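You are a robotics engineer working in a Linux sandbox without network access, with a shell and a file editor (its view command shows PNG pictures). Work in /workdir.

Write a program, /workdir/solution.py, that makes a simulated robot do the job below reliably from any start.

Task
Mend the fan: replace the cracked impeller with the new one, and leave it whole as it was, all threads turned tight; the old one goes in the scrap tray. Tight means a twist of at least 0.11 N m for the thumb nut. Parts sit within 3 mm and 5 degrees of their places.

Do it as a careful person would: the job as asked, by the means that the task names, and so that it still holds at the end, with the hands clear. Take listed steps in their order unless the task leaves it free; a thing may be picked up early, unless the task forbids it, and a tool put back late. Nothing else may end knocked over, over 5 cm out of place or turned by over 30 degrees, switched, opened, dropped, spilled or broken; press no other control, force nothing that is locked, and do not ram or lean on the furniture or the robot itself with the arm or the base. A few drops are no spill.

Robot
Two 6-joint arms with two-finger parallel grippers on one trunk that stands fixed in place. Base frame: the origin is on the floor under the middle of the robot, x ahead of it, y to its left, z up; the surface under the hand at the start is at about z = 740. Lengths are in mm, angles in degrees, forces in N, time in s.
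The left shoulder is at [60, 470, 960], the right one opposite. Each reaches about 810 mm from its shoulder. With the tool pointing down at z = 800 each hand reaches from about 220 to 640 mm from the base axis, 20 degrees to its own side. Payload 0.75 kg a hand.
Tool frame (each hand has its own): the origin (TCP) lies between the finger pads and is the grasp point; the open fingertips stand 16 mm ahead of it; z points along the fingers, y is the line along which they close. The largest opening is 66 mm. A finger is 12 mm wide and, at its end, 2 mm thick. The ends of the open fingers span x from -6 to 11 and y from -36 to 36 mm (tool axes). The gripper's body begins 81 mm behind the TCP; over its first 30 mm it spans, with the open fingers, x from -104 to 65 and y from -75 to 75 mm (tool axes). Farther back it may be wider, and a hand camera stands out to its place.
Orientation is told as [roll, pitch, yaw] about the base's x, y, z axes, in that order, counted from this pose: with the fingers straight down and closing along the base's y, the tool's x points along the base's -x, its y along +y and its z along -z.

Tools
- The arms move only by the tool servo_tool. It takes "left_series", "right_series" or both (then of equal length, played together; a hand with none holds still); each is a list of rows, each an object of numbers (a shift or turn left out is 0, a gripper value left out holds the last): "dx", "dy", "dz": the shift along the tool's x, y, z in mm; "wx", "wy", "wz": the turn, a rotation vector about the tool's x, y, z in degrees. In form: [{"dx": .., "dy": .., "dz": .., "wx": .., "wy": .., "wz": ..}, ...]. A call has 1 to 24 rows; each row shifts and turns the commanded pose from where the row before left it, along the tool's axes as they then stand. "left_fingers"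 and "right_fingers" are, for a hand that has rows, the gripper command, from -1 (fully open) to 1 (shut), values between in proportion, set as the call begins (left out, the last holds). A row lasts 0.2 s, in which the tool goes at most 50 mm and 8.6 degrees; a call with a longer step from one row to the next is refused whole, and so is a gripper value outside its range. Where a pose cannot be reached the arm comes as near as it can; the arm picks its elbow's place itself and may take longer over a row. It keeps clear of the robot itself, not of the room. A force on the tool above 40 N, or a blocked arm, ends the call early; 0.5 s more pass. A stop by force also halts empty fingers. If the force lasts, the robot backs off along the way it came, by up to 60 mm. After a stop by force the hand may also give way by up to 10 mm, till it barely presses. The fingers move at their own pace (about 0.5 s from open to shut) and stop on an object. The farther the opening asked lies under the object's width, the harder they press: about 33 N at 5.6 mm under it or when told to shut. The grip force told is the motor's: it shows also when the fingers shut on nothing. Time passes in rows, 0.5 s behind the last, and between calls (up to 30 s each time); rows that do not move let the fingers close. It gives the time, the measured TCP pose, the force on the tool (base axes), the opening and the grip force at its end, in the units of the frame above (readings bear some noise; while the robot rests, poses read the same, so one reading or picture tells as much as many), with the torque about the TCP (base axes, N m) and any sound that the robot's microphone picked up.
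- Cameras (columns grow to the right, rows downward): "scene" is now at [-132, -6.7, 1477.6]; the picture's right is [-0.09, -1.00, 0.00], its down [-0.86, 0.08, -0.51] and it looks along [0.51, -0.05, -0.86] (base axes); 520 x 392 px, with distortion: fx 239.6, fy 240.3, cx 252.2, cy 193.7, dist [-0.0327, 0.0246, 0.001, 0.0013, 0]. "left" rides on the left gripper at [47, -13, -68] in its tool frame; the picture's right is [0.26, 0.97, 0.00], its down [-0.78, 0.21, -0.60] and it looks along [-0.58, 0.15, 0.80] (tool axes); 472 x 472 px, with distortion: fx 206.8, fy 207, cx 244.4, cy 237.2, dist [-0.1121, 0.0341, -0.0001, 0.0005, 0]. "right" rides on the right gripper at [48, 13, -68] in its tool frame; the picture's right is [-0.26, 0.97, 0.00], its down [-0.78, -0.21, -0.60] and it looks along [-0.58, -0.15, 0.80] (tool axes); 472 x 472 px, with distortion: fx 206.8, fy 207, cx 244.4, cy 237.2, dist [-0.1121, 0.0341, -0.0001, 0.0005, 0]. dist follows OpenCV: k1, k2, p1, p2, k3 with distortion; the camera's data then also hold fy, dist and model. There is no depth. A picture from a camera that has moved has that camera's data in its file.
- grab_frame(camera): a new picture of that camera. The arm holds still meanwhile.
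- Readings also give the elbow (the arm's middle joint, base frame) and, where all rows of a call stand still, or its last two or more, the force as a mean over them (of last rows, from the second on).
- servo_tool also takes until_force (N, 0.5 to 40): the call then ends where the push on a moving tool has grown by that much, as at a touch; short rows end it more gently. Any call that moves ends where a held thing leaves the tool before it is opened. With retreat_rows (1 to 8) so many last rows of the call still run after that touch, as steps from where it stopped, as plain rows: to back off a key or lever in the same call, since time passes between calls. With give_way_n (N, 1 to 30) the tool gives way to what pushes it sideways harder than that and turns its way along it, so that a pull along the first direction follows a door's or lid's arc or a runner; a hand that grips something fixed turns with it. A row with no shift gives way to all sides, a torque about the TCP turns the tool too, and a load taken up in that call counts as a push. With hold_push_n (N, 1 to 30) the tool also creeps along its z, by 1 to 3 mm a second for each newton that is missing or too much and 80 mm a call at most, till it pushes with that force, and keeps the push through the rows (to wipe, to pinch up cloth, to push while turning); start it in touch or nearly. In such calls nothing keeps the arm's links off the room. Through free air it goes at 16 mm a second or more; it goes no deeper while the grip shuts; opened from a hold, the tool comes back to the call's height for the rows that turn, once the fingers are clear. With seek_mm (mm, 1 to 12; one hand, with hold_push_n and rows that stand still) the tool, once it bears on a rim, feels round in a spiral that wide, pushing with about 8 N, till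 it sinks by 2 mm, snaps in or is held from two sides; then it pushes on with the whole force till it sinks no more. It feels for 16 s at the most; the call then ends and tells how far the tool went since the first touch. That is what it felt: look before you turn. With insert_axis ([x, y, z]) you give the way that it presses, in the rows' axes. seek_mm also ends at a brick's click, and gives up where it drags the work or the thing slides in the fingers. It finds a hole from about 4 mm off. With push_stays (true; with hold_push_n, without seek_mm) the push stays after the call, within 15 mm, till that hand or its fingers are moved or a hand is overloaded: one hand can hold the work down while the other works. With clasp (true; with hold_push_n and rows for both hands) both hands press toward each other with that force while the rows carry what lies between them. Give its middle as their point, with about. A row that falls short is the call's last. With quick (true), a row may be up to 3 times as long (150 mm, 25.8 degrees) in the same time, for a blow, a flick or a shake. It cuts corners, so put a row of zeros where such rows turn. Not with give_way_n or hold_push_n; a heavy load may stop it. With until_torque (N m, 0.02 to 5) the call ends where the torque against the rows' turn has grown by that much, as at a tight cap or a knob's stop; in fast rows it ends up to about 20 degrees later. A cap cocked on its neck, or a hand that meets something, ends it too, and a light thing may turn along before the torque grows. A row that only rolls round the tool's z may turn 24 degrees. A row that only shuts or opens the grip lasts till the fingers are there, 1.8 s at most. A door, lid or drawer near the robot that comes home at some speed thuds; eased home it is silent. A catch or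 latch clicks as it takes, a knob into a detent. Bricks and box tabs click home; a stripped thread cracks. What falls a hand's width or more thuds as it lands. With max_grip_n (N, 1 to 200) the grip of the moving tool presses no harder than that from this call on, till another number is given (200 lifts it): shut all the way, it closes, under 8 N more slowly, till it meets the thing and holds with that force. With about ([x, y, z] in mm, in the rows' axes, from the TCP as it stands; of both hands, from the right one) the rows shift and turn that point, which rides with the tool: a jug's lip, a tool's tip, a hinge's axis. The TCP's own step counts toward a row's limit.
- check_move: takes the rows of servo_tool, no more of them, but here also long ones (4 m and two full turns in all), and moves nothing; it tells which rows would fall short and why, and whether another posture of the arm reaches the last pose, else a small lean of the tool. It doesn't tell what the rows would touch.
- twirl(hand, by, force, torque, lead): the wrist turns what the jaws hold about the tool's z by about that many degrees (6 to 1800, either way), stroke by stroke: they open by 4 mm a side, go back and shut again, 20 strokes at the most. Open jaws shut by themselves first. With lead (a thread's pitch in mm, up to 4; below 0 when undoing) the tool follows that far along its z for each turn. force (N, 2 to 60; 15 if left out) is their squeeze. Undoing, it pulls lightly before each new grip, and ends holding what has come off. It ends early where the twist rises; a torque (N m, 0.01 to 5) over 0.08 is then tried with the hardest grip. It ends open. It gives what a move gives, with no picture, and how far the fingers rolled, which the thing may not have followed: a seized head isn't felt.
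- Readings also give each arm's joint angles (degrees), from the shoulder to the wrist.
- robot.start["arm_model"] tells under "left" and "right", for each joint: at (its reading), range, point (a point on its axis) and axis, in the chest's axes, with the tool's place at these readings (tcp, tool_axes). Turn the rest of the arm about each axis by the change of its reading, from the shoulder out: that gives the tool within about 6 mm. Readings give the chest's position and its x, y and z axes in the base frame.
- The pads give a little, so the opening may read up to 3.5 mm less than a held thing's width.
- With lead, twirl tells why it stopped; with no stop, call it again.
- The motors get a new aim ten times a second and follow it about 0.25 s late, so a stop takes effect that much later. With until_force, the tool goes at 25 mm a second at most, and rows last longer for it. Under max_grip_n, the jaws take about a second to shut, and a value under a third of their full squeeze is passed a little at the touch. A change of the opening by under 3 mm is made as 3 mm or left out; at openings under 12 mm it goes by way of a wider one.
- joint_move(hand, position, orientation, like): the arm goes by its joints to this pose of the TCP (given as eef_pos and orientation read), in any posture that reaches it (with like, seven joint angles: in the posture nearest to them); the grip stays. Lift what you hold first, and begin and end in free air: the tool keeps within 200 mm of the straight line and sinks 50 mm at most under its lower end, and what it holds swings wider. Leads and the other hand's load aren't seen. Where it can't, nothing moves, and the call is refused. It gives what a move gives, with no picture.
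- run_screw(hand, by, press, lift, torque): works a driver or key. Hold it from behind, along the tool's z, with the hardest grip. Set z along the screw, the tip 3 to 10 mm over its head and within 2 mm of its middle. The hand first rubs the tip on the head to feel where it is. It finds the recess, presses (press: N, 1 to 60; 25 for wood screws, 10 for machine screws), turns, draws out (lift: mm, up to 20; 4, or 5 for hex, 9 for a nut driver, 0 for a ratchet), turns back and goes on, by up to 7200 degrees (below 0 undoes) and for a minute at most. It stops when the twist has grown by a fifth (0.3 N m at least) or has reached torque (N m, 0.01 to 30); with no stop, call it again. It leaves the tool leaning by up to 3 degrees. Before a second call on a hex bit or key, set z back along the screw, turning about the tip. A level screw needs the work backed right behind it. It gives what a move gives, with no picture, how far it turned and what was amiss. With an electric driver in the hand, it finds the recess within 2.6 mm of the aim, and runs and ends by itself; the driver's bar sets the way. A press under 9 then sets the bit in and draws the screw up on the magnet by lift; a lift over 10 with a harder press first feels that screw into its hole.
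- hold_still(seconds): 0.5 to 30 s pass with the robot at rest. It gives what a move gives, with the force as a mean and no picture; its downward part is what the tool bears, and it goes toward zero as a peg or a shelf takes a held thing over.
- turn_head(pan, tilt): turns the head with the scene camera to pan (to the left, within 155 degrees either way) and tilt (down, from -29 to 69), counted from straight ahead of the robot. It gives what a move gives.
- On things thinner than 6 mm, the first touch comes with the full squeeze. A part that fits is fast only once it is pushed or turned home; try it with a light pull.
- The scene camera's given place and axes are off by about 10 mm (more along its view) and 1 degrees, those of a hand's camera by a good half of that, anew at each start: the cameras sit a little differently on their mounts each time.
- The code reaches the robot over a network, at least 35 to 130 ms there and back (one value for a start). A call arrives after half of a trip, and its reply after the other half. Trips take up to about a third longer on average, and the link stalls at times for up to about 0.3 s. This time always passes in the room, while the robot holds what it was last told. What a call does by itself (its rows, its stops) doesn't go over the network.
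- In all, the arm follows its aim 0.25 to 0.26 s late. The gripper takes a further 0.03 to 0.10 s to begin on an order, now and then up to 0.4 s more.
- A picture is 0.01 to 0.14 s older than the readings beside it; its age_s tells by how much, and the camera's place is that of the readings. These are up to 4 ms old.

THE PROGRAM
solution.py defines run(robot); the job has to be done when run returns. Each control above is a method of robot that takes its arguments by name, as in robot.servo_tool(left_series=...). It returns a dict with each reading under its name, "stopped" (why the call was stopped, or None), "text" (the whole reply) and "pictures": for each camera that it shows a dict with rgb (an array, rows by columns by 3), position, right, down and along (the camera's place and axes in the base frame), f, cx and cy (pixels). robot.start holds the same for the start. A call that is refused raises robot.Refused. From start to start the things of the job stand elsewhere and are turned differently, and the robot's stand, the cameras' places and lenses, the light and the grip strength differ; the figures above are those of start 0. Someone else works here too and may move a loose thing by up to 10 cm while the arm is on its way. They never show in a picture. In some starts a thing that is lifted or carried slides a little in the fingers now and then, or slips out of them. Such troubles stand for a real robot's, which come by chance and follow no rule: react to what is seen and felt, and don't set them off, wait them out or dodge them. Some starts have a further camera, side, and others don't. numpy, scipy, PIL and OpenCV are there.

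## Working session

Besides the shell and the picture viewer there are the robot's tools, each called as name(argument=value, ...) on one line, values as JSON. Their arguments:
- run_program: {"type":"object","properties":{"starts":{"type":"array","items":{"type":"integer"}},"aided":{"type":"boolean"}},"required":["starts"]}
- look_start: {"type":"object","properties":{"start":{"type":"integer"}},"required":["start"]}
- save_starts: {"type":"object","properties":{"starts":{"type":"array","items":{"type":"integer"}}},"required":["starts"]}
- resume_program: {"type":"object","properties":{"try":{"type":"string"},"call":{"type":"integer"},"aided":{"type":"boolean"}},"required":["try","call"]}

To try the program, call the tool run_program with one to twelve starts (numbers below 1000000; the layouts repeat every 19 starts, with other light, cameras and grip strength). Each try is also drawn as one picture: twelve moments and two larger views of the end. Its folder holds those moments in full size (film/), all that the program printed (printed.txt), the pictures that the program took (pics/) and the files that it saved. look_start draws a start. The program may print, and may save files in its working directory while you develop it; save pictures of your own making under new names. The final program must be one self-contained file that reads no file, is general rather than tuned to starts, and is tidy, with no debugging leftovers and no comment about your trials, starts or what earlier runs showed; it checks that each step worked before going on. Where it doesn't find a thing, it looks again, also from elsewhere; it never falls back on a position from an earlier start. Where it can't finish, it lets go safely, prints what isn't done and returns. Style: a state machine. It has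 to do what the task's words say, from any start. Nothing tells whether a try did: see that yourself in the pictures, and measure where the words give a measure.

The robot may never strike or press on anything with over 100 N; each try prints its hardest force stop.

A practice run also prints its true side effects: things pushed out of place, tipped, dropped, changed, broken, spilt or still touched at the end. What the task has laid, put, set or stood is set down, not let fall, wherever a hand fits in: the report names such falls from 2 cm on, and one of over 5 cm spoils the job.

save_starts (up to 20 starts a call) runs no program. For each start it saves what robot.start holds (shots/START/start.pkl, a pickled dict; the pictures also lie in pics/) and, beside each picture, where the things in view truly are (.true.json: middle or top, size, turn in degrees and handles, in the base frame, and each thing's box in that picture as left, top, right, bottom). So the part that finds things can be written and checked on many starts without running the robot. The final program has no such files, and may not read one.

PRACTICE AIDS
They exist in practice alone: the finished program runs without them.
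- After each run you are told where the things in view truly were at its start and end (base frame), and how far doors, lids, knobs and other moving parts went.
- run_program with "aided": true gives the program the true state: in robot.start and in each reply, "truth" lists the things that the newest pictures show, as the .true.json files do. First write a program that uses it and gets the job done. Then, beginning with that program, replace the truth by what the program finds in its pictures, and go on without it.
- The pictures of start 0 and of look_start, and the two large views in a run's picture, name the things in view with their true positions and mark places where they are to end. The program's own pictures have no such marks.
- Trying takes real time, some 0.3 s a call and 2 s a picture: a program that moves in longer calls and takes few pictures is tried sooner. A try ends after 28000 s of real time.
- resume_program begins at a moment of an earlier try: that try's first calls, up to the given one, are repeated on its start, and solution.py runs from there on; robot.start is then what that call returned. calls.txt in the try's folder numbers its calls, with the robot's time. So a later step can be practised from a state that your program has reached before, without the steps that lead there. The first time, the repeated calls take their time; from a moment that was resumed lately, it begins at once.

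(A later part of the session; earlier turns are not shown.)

```bash
cd /workdir/dev; ls -la . src; wc -l src/*; cat build.sh; ls /workdir /workdir/tries 2>/dev/null | head -80
```

```text
.:
total 404
drwxr-xr-x 7 agent agent  4096 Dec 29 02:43 .
drwxr-xr-x 7 agent agent  4096 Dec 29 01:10 ..
-rw-r--r-- 1 agent agent 73920 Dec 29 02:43 all.py
-rw-r--r-- 1 agent agent   398 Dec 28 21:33 an1.py
-rw-r--r-- 1 agent agent  1488 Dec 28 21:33 an2.py
-rw-r--r-- 1 agent agent  1803 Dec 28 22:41 an3.py
-rw-r--r-- 1 agent agent  1243 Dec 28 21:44 an4.py
-rw-r--r-- 1 agent agent  1874 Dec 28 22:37 an5.py
-rw-r--r-- 1 agent agent  1350 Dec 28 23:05 an6.py
-rw-r--r-- 1 agent agent  7091 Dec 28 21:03 arm.py
-rw-r--r-- 1 agent agent  1035 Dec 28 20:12 base.py
-rwxr-xr-x 1 agent agent   366 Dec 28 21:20 build.sh
-rw-r--r-- 1 agent agent   427 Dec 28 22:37 cams.py
-rw-r--r-- 1 agent agent 15209 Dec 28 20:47 core.py
-rw-r--r-- 1 agent agent 11428 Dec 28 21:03 core2.py
-rw-r--r-- 1 agent agent  1084 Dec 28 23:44 cv1.py
-rw-r--r-- 1 agent agent  1455 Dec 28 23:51 cv2_.py
-rw-r--r-- 1 agent agent  2107 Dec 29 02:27 ds.py
-rw-r--r-- 1 agent agent   551 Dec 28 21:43 ff.py
-rw-r--r-- 1 agent agent  2346 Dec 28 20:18 fing.pkl
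-rw-r--r-- 1 agent agent  1043 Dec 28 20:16 fing1.py
-rw-r--r-- 1 agent agent  1061 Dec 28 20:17 fing2.py
-rw-r--r-- 1 agent agent  3859 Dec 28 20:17 fing3.py
-rw-r--r-- 1 agent agent  2651 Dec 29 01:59 gw.py
-rw-r--r-- 1 agent agent   852 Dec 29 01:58 gy.py
-rw-r--r-- 1 agent agent   422 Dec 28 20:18 h1.py
-rw-r--r-- 1 agent agent  3268 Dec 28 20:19 h2.py
-rw-r--r-- 1 agent agent  1365 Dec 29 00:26 hb.py
-rw-r--r-- 1 agent agent  1204 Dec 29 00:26 hn.py
-rw-r--r-- 1 agent agent  1010 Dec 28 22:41 jj.py
-rw-r--r-- 1 agent agent  1248 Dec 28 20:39 k1.py
-rw-r--r-- 1 agent agent   804 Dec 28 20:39 k2.py
-rw-r--r-- 1 agent agent  1268 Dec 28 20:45 k3.py
-rw-r--r-- 1 agent agent   454 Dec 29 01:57 lf.py
-rw-r--r-- 1 agent agent  1995 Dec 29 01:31 lg.py
-rw-r--r-- 1 agent agent  4262 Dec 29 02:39 loc.py
-rw-r--r-- 1 agent agent  1130 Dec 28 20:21 logw.py
-rw-r--r-- 1 agent agent  1225 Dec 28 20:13 mont.py
-rw-r--r-- 1 agent agent   457 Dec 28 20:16 mount.pkl
-rw-r--r-- 1 agent agent  2007 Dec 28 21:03 op.py
-rw-r--r-- 1 agent agent  1348 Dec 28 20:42 ortho.py
-rw-r--r-- 1 agent agent   854 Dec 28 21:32 ov.py
-rw-r--r-- 1 agent agent  1516 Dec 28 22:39 plan.py
-rw-r--r-- 1 agent agent   665 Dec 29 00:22 pp.py
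-rw-r--r-- 1 agent agent   553 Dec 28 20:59 q1.py
-rw-r--r-- 1 agent agent   532 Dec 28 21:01 q2.py
-rw-r--r-- 1 agent agent  2476 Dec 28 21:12 r1.py
-rw-r--r-- 1 agent agent  4762 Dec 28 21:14 r2.py
-rw-r--r-- 1 agent agent   602 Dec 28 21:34 resume.py
-rw-r--r-- 1 agent agent  1400 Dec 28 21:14 s1.py
-rw-r--r-- 1 agent agent   879 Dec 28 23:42 sh.py
-rw-r--r-- 1 agent agent  1316 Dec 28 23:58 sl.py
-rw-r--r-- 1 agent agent  1806 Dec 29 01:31 sm.py
drwxr-xr-x 2 agent agent  4096 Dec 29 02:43 src
drwxr-xr-x 2 agent agent  4096 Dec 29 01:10 src_020
drwxr-xr-x 2 agent agent  4096 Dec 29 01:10 src_021
drwxr-xr-x 2 agent agent  4096 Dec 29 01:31 src_023
drwxr-xr-x 2 agent agent  4096 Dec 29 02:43 src_025
-rw-r--r-- 1 agent agent   284 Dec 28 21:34 sub.py
-rw-r--r-- 1 agent agent  1177 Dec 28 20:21 t1.py
-rw-r--r-- 1 agent agent  3191 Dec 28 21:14 top.py
-rw-r--r-- 1 agent agent   630 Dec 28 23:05 tw.py
-rw-r--r-- 1 agent agent  3432 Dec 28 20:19 vis0.py
-rw-r--r-- 1 agent agent  2238 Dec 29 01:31 wrap.py
-rw-r--r-- 1 agent agent  1066 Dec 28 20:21 x1.py
-rw-r--r-- 1 agent agent  1983 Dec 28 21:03 x10.py
-rw-r--r-- 1 agent agent  1671 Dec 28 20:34 x2.py
-rw-r--r-- 1 agent agent   970 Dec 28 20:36 x3.py
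-rw-r--r-- 1 agent agent   283 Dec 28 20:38 x4.py
-rw-r--r-- 1 agent agent   375 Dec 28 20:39 x5.py
-rw-r--r-- 1 agent agent  1784 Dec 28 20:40 x6.py
-rw-r--r-- 1 agent agent  2607 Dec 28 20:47 x7.py
-rw-r--r-- 1 agent agent   600 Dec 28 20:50 x8.py
-rw-r--r-- 1 agent agent   576 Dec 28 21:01 x9.py
-rw-r--r-- 1 agent agent  1887 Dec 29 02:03 xdrop.py

src:
total 96
drwxr-xr-x 2 agent agent  4096 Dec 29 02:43 .
drwxr-xr-x 7 agent agent  4096 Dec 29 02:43 ..
-rw-r--r-- 1 agent agent  4878 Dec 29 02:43 a_math.py
-rw-r--r-- 1 agent agent 10116 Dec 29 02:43 b_vision.py
-rw-r--r-- 1 agent agent  5448 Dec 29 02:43 c_models.py
-rw-r--r-- 1 agent agent 12072 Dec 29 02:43 d_arm.py
-rw-r--r-- 1 agent agent 13279 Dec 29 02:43 e_bench.py
-rw-r--r-- 1 agent agent  9273 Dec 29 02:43 e_strays.py
-rw-r--r-- 1 agent agent 18833 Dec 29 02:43 f_job.py
  153 src/a_math.py
  228 src/b_vision.py
  110 src/c_models.py
  249 src/d_arm.py
  276 src/e_bench.py
  174 src/e_strays.py
  441 src/f_job.py
 1631 total
#!/bin/bash
# build.sh [max_trouble] [stop_state] [extra file]
cd /workdir/dev; (cat src/*.py; echo "MAX_TROUBLE=${1:-99}; STOP_AT='${2:-none}'"; cat ${3:-/dev/null} wrap.py) > ../solution.py; cat src/*.py > all.py; echo "def note(**kw): pass" >> all.py; python3 -c "import ast;ast.parse(open('/workdir/solution.py').read())"; python3 -m pyflakes all.py 2>/dev/null
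/workdir:
dev
pics
runs
shots
solution.py
start0
```

```bash
cd /workdir/dev; cat src/a_math.py src/b_vision.py
```

```text
"""Mend the fan: the right hand works, the left hand holds the housing and scraps the old impeller.

Lengths are in mm, angles in degrees, forces in N. Poses are 4 x 4 matrices in the base frame.
"""
from collections import Counter
from contextlib import suppress
from itertools import islice, product
from operator import itemgetter

import cv2
import numpy as np
from numpy.linalg import inv, norm
from scipy.ndimage import gaussian_filter, gaussian_filter1d, map_coordinates
from scipy.spatial import ConvexHull
from scipy.spatial.transform import Rotation

TABLE_Z = 740.0
first = itemgetter(0)


class Trouble(Exception):
    """A step did not work; the state that raised it is tried again."""


# ---------------------------------------------------------------- poses

def turn(vector):
    return Rotation.from_rotvec(np.array(vector, float), degrees=True).as_matrix()


def turn_of(R):
    return Rotation.from_matrix(R).as_rotvec(degrees=True)


def frame(p=(0, 0, 0), R=None):
    T = np.eye(4)
    T[:3, 3] = p
    if R is not None:
        T[:3, :3] = R
    return T


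def flat(x, y, z=0.0, yaw=0.0):
    return frame((x, y, z), turn((0, 0, yaw)))


def twist(v):
    return frame(v[:3], turn(v[3:]))


def twist_of(T):
    return np.r_[T[:3, 3], turn_of(T[:3, :3])]


def apply(T, X):
    return np.asarray(X, float) @ T[:3, :3].T + T[:3, 3]


def raised(T, dz):
    return frame((0, 0, dz)) @ T


def bearing(v):
    return np.degrees(np.arctan2(v[1], v[0]))


def yaw_of(T):
    return bearing(T[:, 0])


def tilt_of(T):
    return np.degrees(np.arccos(np.clip(T[2, 2], -1, 1)))


def apart(A, B):
    return norm(A[:2, 3] - B[:2, 3])


def wrap(angle, period=360.0):
    return (angle + period / 2) % period - period / 2


def between(A, B, t):
    """The level pose that lies the share t of the way from A to B."""
    return flat(*(A[:3, 3] + t * (B[:3, 3] - A[:3, 3])), yaw_of(A) + t * wrap(yaw_of(B) - yaw_of(A)))


# ---------------------------------------------------------------- arm geometry

SHOULDER = {'left': np.array([60.0, 470.0, 960.0]), 'right': np.array([60.0, -470.0, 960.0])}
MIRROR = {'left': np.array([-1, 1, 1, -1, 1, -1]), 'right': np.ones(6)}
UPPER_ARM, UPPER_RISE, FOREARM, WRIST = 305.84, 78.78, 300.0, 200.0
LINKS = ((2, (0, 0, 0)), (1, (59.5, 0, 300.0)), (1, (FOREARM, 0, 0)), (0, (0, 0, 0)), (1, (0, 0, 0)), (0, (WRIST, 0, 0)))
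TOOL_ON_WRIST = np.array([[0.0, 0, 1], [0, 1, 0], [-1, 0, 0]])
DOWN = np.diag([-1.0, 1.0, -1.0])
TIP = 15.5
EASY_STRETCH = 582.0


def forward(side, q):
    """Tool pose and Jacobian (per radian) at the joint angles q."""
    T, axes, points = frame(SHOULDER[side]), [], []
    for angle, (axis, link) in zip(q * MIRROR[side] - (0, 0, 90, 0, 0, 0), LINKS):
        axes.append(T[:3, axis])
        points.append(T[:3, 3])
        T = T @ frame(R=turn(np.eye(3)[axis] * angle)) @ frame(link)
    axes = np.array(axes) * MIRROR[side][:, None]
    return T @ frame(R=TOOL_ON_WRIST), np.vstack([np.cross(axes, T[:3, 3] - np.array(points)).T, axes.T])


def tool_at(side, q):
    return forward(side, q)[0]


def joints_for(side, T, fourth=0.0):
    """Joint angles for the tool pose T; where a straight wrist leaves the fourth open, it stays near the one given."""
    wrist = apply(T, (0, 0, -WRIST)) - SHOULDER[side]
    d = min(norm(wrist), UPPER_ARM + FOREARM - 0.5)
    rise = bearing((norm(wrist[:2]), wrist[2]))
    upper = rise + np.degrees(np.arccos((UPPER_ARM ** 2 + d * d - FOREARM ** 2) / (2 * UPPER_ARM * d)))
    fore = rise - np.degrees(np.arccos((FOREARM ** 2 + d * d - UPPER_ARM ** 2) / (2 * FOREARM * d)))
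    R = (turn((0, 0, bearing(wrist))) @ turn((0, -fore, 0))).T @ T[:3, :3] @ TOOL_ON_WRIST.T
    spin = fourth * MIRROR[side][3]
    _, aside, under = turn((-spin, 0, 0)) @ R[:, 0]
    spin += bearing((under ** 2 + 4e-4, -aside * under))
    R = turn((-spin, 0, 0)) @ R
    bend = bearing((R[0, 0], -R[2, 0]))
    roll = bearing((turn((0, -bend, 0)) @ R)[1:, 1])
    return np.array([bearing(wrist), UPPER_RISE - upper, 90 - fore - UPPER_RISE + upper, spin, bend, roll]) * MIRROR[side]


def stretch(side, T):
    return norm(apply(T, (0, 0, -WRIST)) - SHOULDER[side])


def heading_to(side, p):
    return bearing(np.asarray(p)[:2] - SHOULDER[side][:2])


def pointing(tip, heading, lean=0.0, roll=0.0, across=2.5):
    """Tool pose with the fingertips at tip, leaning from the vertical so that they point towards heading."""
    R = turn((0, 0, heading)) @ turn((0, -lean, 0)) @ DOWN @ turn((0, 0, roll))
    return frame(tip, R) @ frame((-across, 0, -TIP))


def reaching(side, tip, roll=0.0):
    """The most upright tool pose with which the arm has its fingertips at tip."""
    for lean in range(0, 60, 2):
        T = pointing(tip, heading_to(side, tip), lean, roll)
        if stretch(side, T) < EASY_STRETCH:
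            return T
    raise Trouble('a place is out of reach')


# ---------------------------------------------------------------- pictures

def sample(img, uv):
    return map_coordinates(img, [uv[..., 1], uv[..., 0]], order=1, mode='nearest')


def camera_pose(picture):
    u, _, vt = np.linalg.svd(np.array([picture['right'], picture['down'], picture['along']], float).T)
    return frame(picture['position'], u @ vt)


class View:
    """A picture with its lens; blockers are convex solids, in camera axes, that hide what lies behind them."""

    def __init__(self, picture):
        self.rgb = gaussian_filter(np.asarray(picture['rgb'], np.float32), (0.7, 0.7, 0))
        self.size = np.array(self.rgb.shape[1::-1])
        self.focal = np.array([picture['f'], picture.get('fy', picture['f'])], float)
        self.centre = np.array([picture['cx'], picture['cy']], float)
        self.dist = np.array(picture.get('dist', np.zeros(5)), float)
        self.pose = camera_pose(picture)
        self.blockers = []

    def shade(self, name):
        return self.rgb.max(2) if name == 'brightest' else self.rgb[..., ('red', 'green', 'blue').index(name)]

    def distortion(self, xy):
        k1, k2, p1, p2, k3 = self.dist
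        x, y = xy[..., 0], xy[..., 1]
        r2 = x * x + y * y
        gain = 1 + r2 * (k1 + r2 * (k2 + r2 * k3))
        shift = np.stack([2 * p1 * x * y + p2 * (r2 + 2 * x * x), p1 * (r2 + 2 * y * y) + 2 * p2 * x * y], -1)
        return gain[..., None], shift

    def project(self, X):
        xy = X[..., :2] / np.maximum(X[..., 2:], 1.0)
        gain, shift = self.distortion(xy)
        return (xy * gain + shift) * self.focal + self.centre

    def rays(self, uv):
        xy = seen = (np.asarray(uv, float) - self.centre) / self.focal
        for _ in range(12):
            gain, shift = self.distortion(xy)
            xy = (seen - shift) / gain
        return np.concatenate([xy, np.ones_like(xy[..., :1])], -1)

    def shows(self, X):
        """Which of the points (camera axes) lie in the picture and in front of the blockers."""
        uv = self.project(X)
        inside = (X[..., 2] > 0.45 * norm(X, axis=-1)) & ((uv > 3) & (uv < self.size - 4)).all(-1)
        inside[inside] = ~blocked(np.zeros(3), X[inside], self.blockers)
        return inside


# An edge model is an array of rows (point, direction, sign); the sign tells which side is the brighter, 0 for either.

def line(a, b, n, sign=0):
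    a, b = np.array(a, float), np.array(b, float)
    return np.c_[np.linspace(a, b, n), np.tile((b - a) / norm(b - a), (n, 1)), np.full(n, sign)]


def ring(r, z, n, sign=0, at=(0, 0)):
    a = np.linspace(0, 2 * np.pi, n, endpoint=False)
    c, s = np.cos(a), np.sin(a)
    return np.c_[at[0] + r * c, at[1] + r * s, np.full(n, z), -s, c, 0 * a, np.full(n, sign)]


def arc(eye, near, r, z, n, sign):
    """The part of a ring on an upright drum that faces the eye, or the part that faces away."""
    edges = ring(r, z, n, sign)
    facing = edges[:, :2] @ eye[:2] / r - r
    return edges[facing > 3 if near else facing < 0]


def solid(points, grow=0.0):
    planes = np.unique(ConvexHull(np.array(points, float)).equations.round(6), axis=0)
    planes[:, 3] -= grow
    return planes


def box(xs, ys, zs):
    return solid([(x, y, z) for x in xs for y in ys for z in zs])


def drum(*levels):
    return solid(np.vstack([ring(r, z, 16)[:, :3] for r, z in levels]))


def moved(T, solids):
    return [planes @ inv(T) for planes in solids]


def blocked(eye, X, solids):
    hidden = np.zeros(len(X), bool)
    for planes in solids:
        slope = (X - eye) @ planes[:, :3].T
        t = -(planes[:, :3] @ eye + planes[:, 3]) / np.where(abs(slope) < 1e-9, 1e-9, slope)
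        enter = np.where(slope < -1e-9, t, 0.0).max(1)
        leave = np.where(slope > -1e-9, t, 1.0).min(1)
        hidden |= np.maximum(enter, 0) < np.minimum(leave, 1.0)
    return hidden


def outline(view, T, edges):
    """Where the edges of a thing at T (camera axes) lie in the picture, and their normals there."""
    X = apply(T, edges[:, :3])
    uv = view.project(X)
    along = view.project(X + 0.1 * edges[:, 3:6] @ T[:3, :3].T) - uv
    along /= norm(along, axis=1)[:, None] + 1e-12
    return X, uv, np.c_[-along[:, 1], along[:, 0]]


def snap(img, uv, normal, sign, reach):
    """Distance along each normal to the best step in brightness, and its strength."""
    s = np.arange(-reach - 0.5, reach + 0.51, 0.25)
    profile = sample(img, uv[:, None] + normal[:, None] * s[None, :, None])
    slope = 4 * gaussian_filter1d(profile, 2, axis=1, order=1, mode='nearest')
    slope = np.where(sign[:, None] == 0, abs(slope), slope * sign[:, None])
    peak = np.zeros_like(slope, bool)
    peak[:, 3:-3] = (slope[:, 3:-3] >= slope[:, 2:-4]) & (slope[:, 3:-3] > slope[:, 4:-2])
    k = np.clip((slope * peak * (1 - 0.4 * (s / reach) ** 2)).argmax(1), 1, len(s) - 2)
    i = np.arange(len(uv))
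    a, b, c = slope[i, k - 1], slope[i, k], slope[i, k + 1]
    return s[k] + 0.25 * np.clip(0.5 * (a - c) / (a - 2 * b + c - 1e-9), -1, 1), b * peak[i, k]


def fit(view, img, place, model, cov, start, reaches=(4, 3, 2, 1.5)):
    """Fit the numbers x of the pose place(x) to the picture: x, its covariance and the share of edges found."""
    x, prior = np.array(start, float), inv(cov)
    for reach in reaches:
        T = place(x)
        edges = model(inv(T)[:3, 3])
        edges = edges[view.shows(apply(T, edges[:, :3]))]
        if len(edges) < 12:
            return x, cov, 0.0
        _, uv, normal = outline(view, T, edges)
        off, strength = snap(img, uv, normal, edges[:, 6], reach)
        J = np.stack([((view.project(apply(place(x + d), edges[:, :3])) - uv) * normal).sum(1) / 0.01
                      for d in np.eye(len(x)) * 0.01], 1)
        step = np.zeros(len(x))
        for scale in np.geomspace(reach * 0.7, max(0.3, reach * 0.15), 5):
            weight = (strength > 1.2) / (1 + ((off - J @ step) / scale) ** 2) ** 2 / max(scale, 0.5) ** 2 * 0.5
            info = J.T @ (J * weight[:, None]) + prior
            step = np.linalg.solve(info, J.T @ (weight * off) - prior @ x)
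        x = x + step
    good = (abs(off - J @ step) < 0.8) & (strength > 1.2)
    note(fit=(uv, good))
    return x, inv(info), float(good.mean())


def search(view, img, T, model, shifts, yaws=(0,), gap=2.0, cap=15.0):
    """The shift and yaw, in the thing's own axes, at which its edges suit the picture best: score and pose."""
    best = (-np.inf, None)
    for yaw in yaws:
        turned = T @ flat(0, 0, 0, yaw)
        edges = model(inv(turned)[:3, 3])
        edges = edges[view.shows(apply(turned, edges[:, :3]))]
        X, _, normal = outline(view, turned, edges)
        uv = view.project(X[None] + (shifts @ T[:3, :3].T)[:, None])
        step = sample(img, uv + gap * normal) - sample(img, uv - gap * normal)
        step = np.clip(np.where(edges[:, 6] == 0, 0.3 * abs(step), step * edges[:, 6]), -cap, cap)
        score = step.sum(1) / max(len(edges), 1)
        if score.max() > best[0]:
            best = (score.max(), flat(*shifts[score.argmax()], yaw))
    return best


def grid(span, step, heights=(0,)):
    side = np.arange(-span, span + 0.01, step)
    return np.array([(x, y, z) for x in side for y in side for z in heights], float)


def footprint_gap(pose, half, xy):
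    """Distance of points from a box (two half sides) or a disc (one radius) that stands at pose."""
    local = (np.asarray(xy)[..., :2] - pose[:2, 3]) @ pose[:2, :2]
    if len(half) == 1:
        return norm(local, axis=-1) - half[0]
    d = abs(local) - half
    return norm(np.maximum(d, 0), axis=-1) + np.minimum(d.max(-1), 0)


class TopView:
    """A picture laid flat on a level plane, with maps of the colours that differ from the table's."""
    CELL = 3.0

    def __init__(self, view, camera, height):
        self.xy = np.stack(np.meshgrid(np.arange(205, 900, self.CELL), np.arange(-660, 640, self.CELL), indexing='ij'), -1)
        X = apply(inv(camera), np.dstack([self.xy, np.full(self.xy.shape[:2], TABLE_Z + height)]))
        self.seen = view.shows(X)
        rgb = np.log(cv2.remap(view.rgb, view.project(X).astype(np.float32), None, cv2.INTER_LINEAR) + 6)
        cool, green, light = rgb[..., 2] - rgb[..., 0], rgb[..., 1] - rgb[..., 0], rgb[..., 0]
        table = self.seen & (self.xy[..., 0] < 720)
        if not table.any():
            raise Trouble('the table is not in view')
        wood = table & (cool <= np.median(cool[table]))
        cool, green, light = (c - np.median(c[wood]) for c in (cool, green, light))

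        def ramp(v, a, b):
            return np.clip((v - a) / (b - a), 0, 1)
        grey = ramp(cool, 0.2, 0.4) * ramp(cool, 1.15, 0.95)
        yellow = ramp(green - 0.45 * cool, 0.1, 0.18) * ramp(cool, 0.35, 0.2)
        self.maps = {'pale': np.maximum(grey * ramp(light, -0.9, -0.6), yellow), 'dark': grey * ramp(light, -0.1, -0.35),
                     'blue': ramp(cool, 0.95, 1.2), 'yellow': yellow}

    def blank(self, pose, half):
        self.seen &= footprint_gap(pose, half, self.xy) > 12

    def best(self, colour, half, yaws, allowed):
        """Score and pose of the footprint that the colour fills best while it leaves a band around it empty."""
        band = 10 + 0.15 * half[0]
        n = int((norm(half) + band) / self.CELL) + 1
        cells = np.stack(np.meshgrid(*[np.arange(-n, n + 1) * self.CELL] * 2, indexing='ij'), -1)
        filled = self.maps[colour] * self.seen

        def share(kernel, least):
            kernel = (kernel / kernel.sum()).astype(np.float32)
            of, seen = (cv2.filter2D(m.astype(np.float32), -1, kernel, borderType=cv2.BORDER_CONSTANT) for m in (filled, self.seen))
            return of / np.maximum(seen, least)
        best = (0.0, None)
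        for yaw in yaws:
            gap = footprint_gap(flat(0, 0, 0, yaw), half, cells)
            score = (share(gap < 0, 0.7) - share((gap > self.CELL) & (gap < band), 0.3)) * allowed
            k = np.unravel_index(score.argmax(), score.shape)
            if score[k] > best[0]:
                best = (float(score[k]), flat(*self.xy[k], TABLE_Z, yaw))
        return best
```

```bash
cd /workdir/dev; cat src/c_models.py src/d_arm.py
```

```text
# ---------------------------------------------------------------- the fingers and the things

FINGER_LINES = (((8.9, 2.73, 14.0), (13.81, 12.96, -10.0), 14, 1), ((6.5, -0.1, 16.3), (0.0, 0.05, 14.75), 5, -1),
                ((-2.29, 0.3, 12.0), (-17.77, 4.6, -30.0), 18, -1))
FINGER_TIP = [(8.4, 0, 16.5), (-1.5, 0, 14.5), (8.4, 2, 16.5), (-1.5, 2, 14.5),
              (17, 19, -25), (-17, 19, -25), (18, 4.5, -30), (-18, 4.5, -30)]
FINGER_ROOT = [(x, y, z) for x in (-20, 20) for y, z in ((5, -32), (16, -26), (38, -27), (48, -37), (56, -75), (9, -75))]
GRIPPER_BODY = [box((-22, 22), (-77, 77), (-112, -58)), box((0, 67), (-35, 35), (-100, -60)),
                box((-106, 0), (-24, 24), (-137, -93)), box((-38, 38), (-38, 38), (-230, -100))]


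def finger_edges(width):
    return np.vstack([line(*((np.array(p) + (0, width / 2, 0)) * (1, s, 1) for p in (a, b)), n, -sign * s)
                      for s in (1, -1) for a, b, n, sign in FINGER_LINES])


def finger_solids(width):
    return [solid((np.array(points) + (0, width / 2, 0)) * (1, s, 1), 1.2)
            for s in (1, -1) for points in (FINGER_TIP, FINGER_ROOT)]


def hand_points(width):
    """Points all over the fingers and at the lowest corners of the gripper's body."""
    up, across, out = (a.ravel() for a in np.meshgrid(np.linspace(0, 1, 12), np.linspace(0, 1, 6), (0, 0.5, 1)))
    finger = np.c_[-1.5 - 15.5 * up + across * (10 + 24 * up), width / 2 + 4 * up + out * (2 + 13 * up), TIP - 41 * up]
    body = [(x, s * y, z) for s in (1, -1) for x, y, z in ((20, 48, -37), (-20, 48, -37), (0, 77, -58), (67, 35, -60), (-106, 24, -93))]
    return np.vstack([finger, finger * (1, -1, 1), np.repeat(body, 10, 0)])


PLATE_TOP, FLANGE_TOP, SHROUD_TOP, SHAFT_TOP = 7.0, 29.7, 39.8, 56.0
IMPELLER_SEAT, NUT_SEAT, GUARD_SEAT = 18.0, 50.0, 33.0
HOUSING_SOLIDS = [box((s * 105.7, s * 110.5), (-75.5, 75.5), (4, FLANGE_TOP - 0.5)) for s in (1, -1)] + [drum((60, 7), (60, 40))]
GUARD_SOLIDS = [drum((65, 0), (65, 10), (56, 31), (17, 42)), drum((16.5, 38), (16.5, 56))]
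GUARD_DOME = [drum((56, 10), (56, 31), (17, 42))]
GUARD_WIRES = np.vstack([ring(r, z, 24)[1::2] for r, z in ((27.3, 36.5), (39.2, 33.1), (52.1, 30.0))]
                        + [line((*22 * way, 37.8), (*48.5 * way, 30.4), 5) for way in ring(1, 0, 12)[:, :2]])
NUT_SOLIDS = [drum((13.5, 0), (13.5, 14))]
IMPELLER_SOLIDS = [drum((54, 0), (54, 19)), drum((14, 0), (14, 32))]


def plate_edges(eye, solids):
    edges = [ring(7.1, 8.7, 14, 1, (sx * 92.2, sy * 60.15)) for sx in (1, -1) for sy in (1, -1)]
    for s in (1, -1):
        z = PLATE_TOP - (3 if s * eye[1] > 75 else 0.2)
        edges += [line((s * 100, s * 75, z), (-s * 100, s * 75, z), 30, -1),
                  line((s * 110, -s * 72, FLANGE_TOP), (s * 110, s * 72, FLANGE_TOP), 20, -1),
                  line((s * 106.3, -s * 72, FLANGE_TOP), (s * 106.3, s * 72, FLANGE_TOP), 12, 1)]
    edges = np.vstack(edges)
    return edges[~blocked(eye, edges[:, :3], HOUSING_SOLIDS + solids)]


def lifted(edges, dz):
    return edges + (0, 0, dz, 0, 0, 0, 0)


def knob_edges(eye):
    return np.vstack([arc(eye, True, 14.1, 56, 36, -1), arc(eye, False, 16.1, 53.3, 36, -1)])


def open_fan_edges(eye):
    return np.vstack([plate_edges(eye, []), ring(55.5, SHROUD_TOP, 60, 1)])


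def closed_fan_edges(eye):
    guard = np.vstack([knob_edges(eye), arc(eye, False, 63.8, 10, 40, 0)])
    return np.vstack([plate_edges(eye, moved(frame((0, 0, GUARD_SEAT)), GUARD_SOLIDS)), lifted(guard, GUARD_SEAT)])


def guard_edges(eye):
    far = arc(eye, False, 63.8, 10, 60, 0)
    far = far[~blocked(eye, far[:, :3], GUARD_DOME)]
    wires = GUARD_WIRES[~blocked(eye, GUARD_WIRES[:, :3], GUARD_SOLIDS[1:])]
    side = np.cross(wires[:, 3:6], wires[:, :3] - eye)
    side = np.c_[1.3 * side / norm(side, axis=1)[:, None], np.zeros((len(side), 4))]
    return np.vstack([knob_edges(eye), far, arc(eye, True, 63.6, 0, 60, 0), wires + side, wires - side])


def nut_edges(eye):
    if eye[2] < 7:
        return lifted(nut_edges(eye * (1, -1, -1) + (0, 0, 14)) * (1, -1, -1, 1, -1, -1, 1), 14)
    side, slant = 12.4 * np.array([-eye[1], eye[0]]) / norm(eye[:2]), norm(eye[:2]) / norm(eye)
    return np.vstack([ring(3.3, 14, 16 * int(slant < 0.95), 1), arc(eye, False, 12.55, 13.6, 36, 1), arc(eye, True, 12.4, 0.2, 36, 1),
                      line((*side, 2), (*side, 12), int(7 * slant), 1), line((*-side, 12), (*-side, 2), int(7 * slant), 1)])


def nut_top_edges(eye):
    return np.vstack([ring(3.2, 14, 20, 1), arc(eye, True, 12.3, 14, 36, 0), arc(eye, False, 12.55, 13.6, 36, 0)])


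def hub_edges(eye):
    return np.vstack([ring(3.2, 32, 16, 1), arc(eye, True, 12.85, 32, 36, -1), arc(eye, False, 12.85, 32, 36, 0)])


class Thing:
    """What is known of a thing; its pose is that of the middle of its underside."""

    def __init__(self, name, half, top, colour, least_score, edges=None, shade='blue', solids=(), width=0.0, depth=0.0,
                 yaws=(0,), weight=0.0, most_tilt=50):
        self.name, self.half, self.top, self.weight, self.most_tilt = name, half, top, weight, most_tilt
        self.colour, self.least_score = colour, least_score
        self.edges, self.shade, self.solids, self.yaws = edges, shade, list(solids), yaws
        self.width, self.depth = width, depth
        self.pose = None
        self.on_fan = False
        self.lost_at = None

    def gap(self, xy):
        return footprint_gap(self.pose, self.half, xy)


# ---------------------------------------------------------------- arms

STIFFNESS = np.array([100.0, 250.0, 270.0, 20.0, 110.0, 9.0])
PLAY = np.array([0.15, 0.8, 0.33, 0.12, 0.08, 0.06])
OFFSET_SPREAD = np.array([1.0, 1.0, 1.0, 2.5, 2.5, 3.0])
OFFSET_DRIFT = np.array([0.1, 0.2, 0.3, 0.3, 0.3, 0.2])
ROW_KEYS = ('dx', 'dy', 'dz', 'wx', 'wy', 'wz')


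class Stopped(Trouble):
    """The robot ended a move early."""


class Arm:
    """One arm.

    q are the joint angles as read and aim those commanded. A moving joint trails its aim by its play, which is
    learned in free air. offset is what the hand camera finds the readings to be off by.
    """

    def __init__(self, robot, side):
        self.robot, self.side, self.other = robot, side, None
        self.read(robot.start)
        self.aim = self.q.copy()
        self.mount = inv(tool_at(side, self.q)) @ camera_pose(robot.start['pictures'][side])
        self.offset = np.zeros(6)
        self.doubt()
        self.play = PLAY.copy()
        self.lag_cov = np.tile(np.diag([0.5, 0.1]) ** 2, (6, 1, 1))
        self.load = self.held = None
        self.heard = ''

    def doubt(self):
        """Take the offset as unknown; cov is that of the offset and of the thing last tracked."""
        self.cov = np.diag(np.r_[OFFSET_SPREAD, 1, 1, 1] ** 2)

    def read(self, reply):
        side = self.side
        R = Rotation.from_euler('xyz', reply[side + '_orientation'], degrees=True).as_matrix() @ DOWN
        self.q = joints_for(side, frame(reply[side + '_eef_pos'], R), reply[side + '_joint angles'][4])
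        self.width = reply[side + '_width']
        self.force = np.array(reply[side + '_force'], float)
        self.torque = np.array(reply[side + '_torque'], float)

    @property
    def pose(self):
        return tool_at(self.side, self.q + self.offset)

    @property
    def load_pose(self):
        return self.pose @ self.held

    def send(self, aims, **options):
        poses = [tool_at(self.side, q) for q in [self.aim, *aims]]
        rows = [dict(zip(ROW_KEYS, map(float, twist_of(inv(a) @ b)))) for a, b in zip(poses, poses[1:])]
        for i in range(0, len(rows), 24):
            reply = self.robot.servo_tool(**{self.side + '_series': rows[i:i + 24]}, **options)
            self.aim = aims[i:i + 24][-1].copy()
            self.heard += ' '.join(part for part in reply['text'].split('\n') if part.startswith('heard'))
            for arm in (self, self.other):
                arm.read(reply)
                miss = twist_of(inv(tool_at(arm.side, arm.aim)) @ tool_at(arm.side, arm.felt_aim()))
                if reply['stopped'] or norm(miss[:3]) > 12 or norm(miss[3:]) > 3:
                    note(resync=(arm.side, miss))
                    arm.aim = arm.felt_aim()
            if reply['stopped']:
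                raise Stopped(reply['stopped'].split(';')[0])
            if 'would meet' in reply['text']:
                raise Trouble('the %s arm would meet the robot' % self.side)

    def ramp(self, aim, rows, **options):
        self.send(list(np.linspace(self.aim, aim, rows + 1)[1:]), **options)

    def path(self, T, step):
        """Joint angles along the straight line to T; the last joint turns evenly, within its range."""
        here, start = self.pose, self.q + self.offset
        goal, slip = joints_for(self.side, T), start - joints_for(self.side, here)
        swing = np.degrees(np.arccos(np.clip(here[:3, 2] @ T[:3, 2], -1, 1)))
        spin = abs(goal - start)[[0, 3, 5]].sum()
        n = int(np.ceil(max(1, norm(T[:3, 3] - here[:3, 3]) / step, np.hypot(swing, spin) / 6.0)))
        path = []
        for t in np.arange(1, n + 1) / n:
            axis = here[:3, 2] + t * (T[:3, 2] - here[:3, 2])
            R = Rotation.align_vectors([axis], [here[:3, 2]])[0].as_matrix() @ here[:3, :3]
            q = joints_for(self.side, frame(here[:3, 3] + t * (T[:3, 3] - here[:3, 3]), R)) + (1 - t) * slip
            q[5] = start[5] + t * (goal[5] - start[5])
            path.append(q - self.offset)
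        return path

    def move(self, T, step=25.0, free=True):
        """Go straight to T, leading each joint by its play, and leave the joints unloaded there."""
        before, q = self.q.copy(), self.q.copy()
        lead, way, aims = self.aim - self.q, np.zeros(6), []
        for goal in self.path(T, step):
            moving = abs(goal - q) > 0.03
            way[moving] = np.sign(goal - q)[moving]
            lead[moving] = (way * self.play)[moving]
            q[moving] = goal[moving]
            aims.append(q + lead)
        self.send([(self.aim + aims[0]) / 2] + aims + [aims[-1]] * 3 + [q])
        went = norm(self.q - before)
        self.lag_cov += np.diag([0.04 + 0.01 * went, 0.005 + 0.001 * went]) ** 2
        self.cov[:6, :6] += np.diag(OFFSET_DRIFT ** 2) * min(went, 60.0) / 30.0
        for j, felt in enumerate(self.felt_aim()):
            self.learn(j, 0, felt, 0.25)
            if free and way[j]:
                self.learn(j, way[j], self.q[j] + way[j] * self.play[j] - lead[j], 0.2)
        note(goal=T, pose=self.pose, play=self.play.copy())

    def strain(self, wrench):
        """How far each joint yields to a force and a torque (N mm) at the TCP."""
        return np.degrees(forward(self.side, self.q)[1].T @ wrench / 1000 / STIFFNESS)

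    def felt_aim(self):
        """Where the aims lie, to judge by the motors' torques."""
        weight = self.load.weight if self.load else 0
        return self.q - self.strain(np.r_[self.force + (0, 0, weight), 1000 * self.torque])

    def learn(self, joint, way, aim, noise):
        """Weigh in a measure of a joint's aim; one taken from a move that way also tells of its play."""
        h, cov = np.array([1.0, way]), self.lag_cov[joint]
        gain = cov @ h / (h @ cov @ h + noise ** 2)
        change = gain * np.clip(self.aim[joint] - aim, -1.5, 1.5)
        self.aim[joint] -= change[0]
        self.play[joint] = np.clip(self.play[joint] + change[1], 0.4 * PLAY[joint], 1.8 * PLAY[joint])
        cov -= np.outer(gain, h @ cov)

    def settle(self, T, across=0.8, along=1.5, point=(0, 0, TIP), tries=8):
        """Correct until the given point of the tool is where T wants it, across and along the vertical."""
        for _ in range(tries):
            miss = apply(self.pose, point) - apply(T, point)
            if norm(miss[:2]) < across and abs(miss[2]) < along and norm(turn_of((inv(T) @ self.pose)[:3, :3])) < 1.0:
                return
            self.move(T, 10.0)

    def lower(self, T, lag=2.5, step=2.0):
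        """Go down to T in short steps; True where something stopped the hand first."""
        for z in np.r_[np.arange(self.pose[2, 3] - step, T[2, 3], -step), T[2, 3]]:
            for _ in range(3):
                self.move(raised(T, z - T[2, 3]), free=False)
                if self.pose[2, 3] < z + lag:
                    break
            else:
                return True
        return False

    def fingers(self, width):
        self.send([self.aim] * 4, **{self.side + '_fingers': float(np.clip(1 - width / 33.0, -1, 1))})

    def push(self, force, at=(0, 0, 0)):
        """Add to the force that the tool puts on what it touches."""
        self.ramp(self.aim + self.strain(np.r_[force, np.cross(self.pose[:3, :3] @ np.array(at, float), force)]), 3)

    def press(self, newtons, at=(0, 0, TIP)):
        """Bear straight down with about that force."""
        for _ in range(10):
            missing = self.force - (0, 0, newtons)
            if abs(missing[2]) < 2.5 and norm(missing[:2]) < 7:
                return True
            self.push(np.clip(missing * (0.5, 0.5, 0.8), -9, 9), at)
        return abs(self.force[2] - newtons) < 6

    def slacken(self):
        self.ramp(self.q, 3)

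    def roll(self, angle, pace=20.0, **options):
        """Turn the last joint alone to that angle."""
        self.ramp(np.r_[self.aim[:5], angle], int(abs(angle - self.aim[5]) / pace) + 1, **options)

    def look(self):
        view = View(self.robot.grab_frame(camera=self.side)['pictures'][self.side])
        view.blockers = moved(inv(self.mount), finger_solids(self.width))
        view.blockers += moved(inv(self.pose @ self.mount) @ self.other.pose, finger_solids(self.other.width) + GRIPPER_BODY)
        note(q=self.q.copy(), offset=self.offset.copy(), mount=self.mount, width=self.width, side=self.side)
        return view

    def calibrate(self):
        """Find how the hand camera sits on its mount, from the open fingers in its picture."""
        view = self.look()
        view.blockers = []
        edges, img, given = finger_edges(self.width), view.shade('brightest'), inv(self.mount)
        shifts = grid(15, 1.0, np.arange(-20, 21, 4)) @ given[:3, :3]
        rough = given @ search(view, np.log(img + 8), given, lambda eye: edges, shifts, gap=3, cap=0.6)[1]
        x, _, share = fit(view, img, lambda x: twist(x) @ given, lambda eye: edges, np.diag([5, 5, 5, 0.4, 0.4, 0.4]) ** 2,
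                          twist_of(rough @ self.mount), (6, 3, 2, 1.5))
        note(share=share)
        if share < 0.6:
            return False
        self.mount = inv(twist(x) @ given)
        return True

    def track(self, view, thing, slack):
        """Refine both the pose of a resting thing and the arm's offset; slack is how far the thing may be off."""
        cov = self.cov.copy()
        if slack:
            cov[6:], cov[:, 6:] = 0, 0
        cov[6:, 6:] += np.eye(3) * max(slack, 0.2) ** 2
        guess, img, span = thing.pose, view.shade(thing.shade), min(2 * slack + 6, 28)
        shifts = grid(span, max(1.0, span / 14), np.arange(-16, 17, 8) if slack > 6 else (0,))

        def camera(x):
            return tool_at(self.side, self.q + self.offset + x[:6]) @ self.mount

        def shifted(x):
            return flat(x[6], x[7]) @ guess @ flat(0, 0, 0, x[8])

        def place(x):
            return inv(camera(x)) @ shifted(x)

        def fit_from(x, reaches):
            seen = camera(x) @ place(np.zeros(9))
            x[6:] = *(seen - guess)[:2, 3], wrap(yaw_of(seen) - yaw_of(guess))
            rough = search(view, img, place(x), thing.edges, shifts, thing.yaws if slack > 3 else (0,))[1]
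            rise = guess[2, 3] - seen[2, 3] - rough[2, 3]
            x[:6] += np.degrees(np.linalg.lstsq(forward(self.side, self.q)[1], (0, 0, rise, 0, 0, 0), rcond=1e-4)[0])
            x[6:] += *(shifted(x)[:2, :2] @ rough[:2, 3]), yaw_of(rough)
            return fit(view, img, place, thing.edges, cov, x, reaches)
        best = fit_from(np.zeros(9), (6, 4, 3, 2, 1.5) if slack > 2 else (3, 2, 1.5))
        for draw in np.random.default_rng(0).multivariate_normal(np.zeros(9), cov, 10 * (slack > 6)):
            if best[2] < 0.8:
                best = max(best, fit_from(draw, (16, 12, 8, 6, 4, 3, 2, 1.5)), key=lambda result: result[2])
        x, cov, share = best
        note(share=share, x=x, obj=shifted(x), name=thing.name)
        if share < 0.57:
            return False
        thing.pose, self.offset, self.cov = shifted(x), self.offset + x[:6], cov
        return True

    def gauge(self, view):
        """Refine how the load sits in the fingers, then let it hide what lies behind it."""
        load, img = self.load, view.shade(self.load.shade)
        grip = frame((0, 0, load.top - load.depth / 2))

        def held(x):
            return self.held @ grip @ twist(x) @ inv(grip)

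        def fit_from(heights):
            rough = search(view, img, inv(self.mount) @ self.held, load.edges, grid(2, 1.0, heights), load.yaws)[1]
            return fit(view, img, lambda x: inv(self.mount) @ held(x), load.edges,
                       np.diag([1.0, 1.0, 2.0, 1.5, 1.5, 4.0]) ** 2, twist_of(rough), (3, 2, 1.5))
        x, _, share = max(fit_from((0,)), fit_from((-4, -3, -2)), fit_from((-8, -7, -6, -5)), key=lambda result: result[2])
        note(gauge=(share, x), held=self.held)
        if share < 0.42:
            return False
        self.held = held(x)
        view.blockers += moved(inv(self.mount) @ self.held, load.solids)
        return True
```

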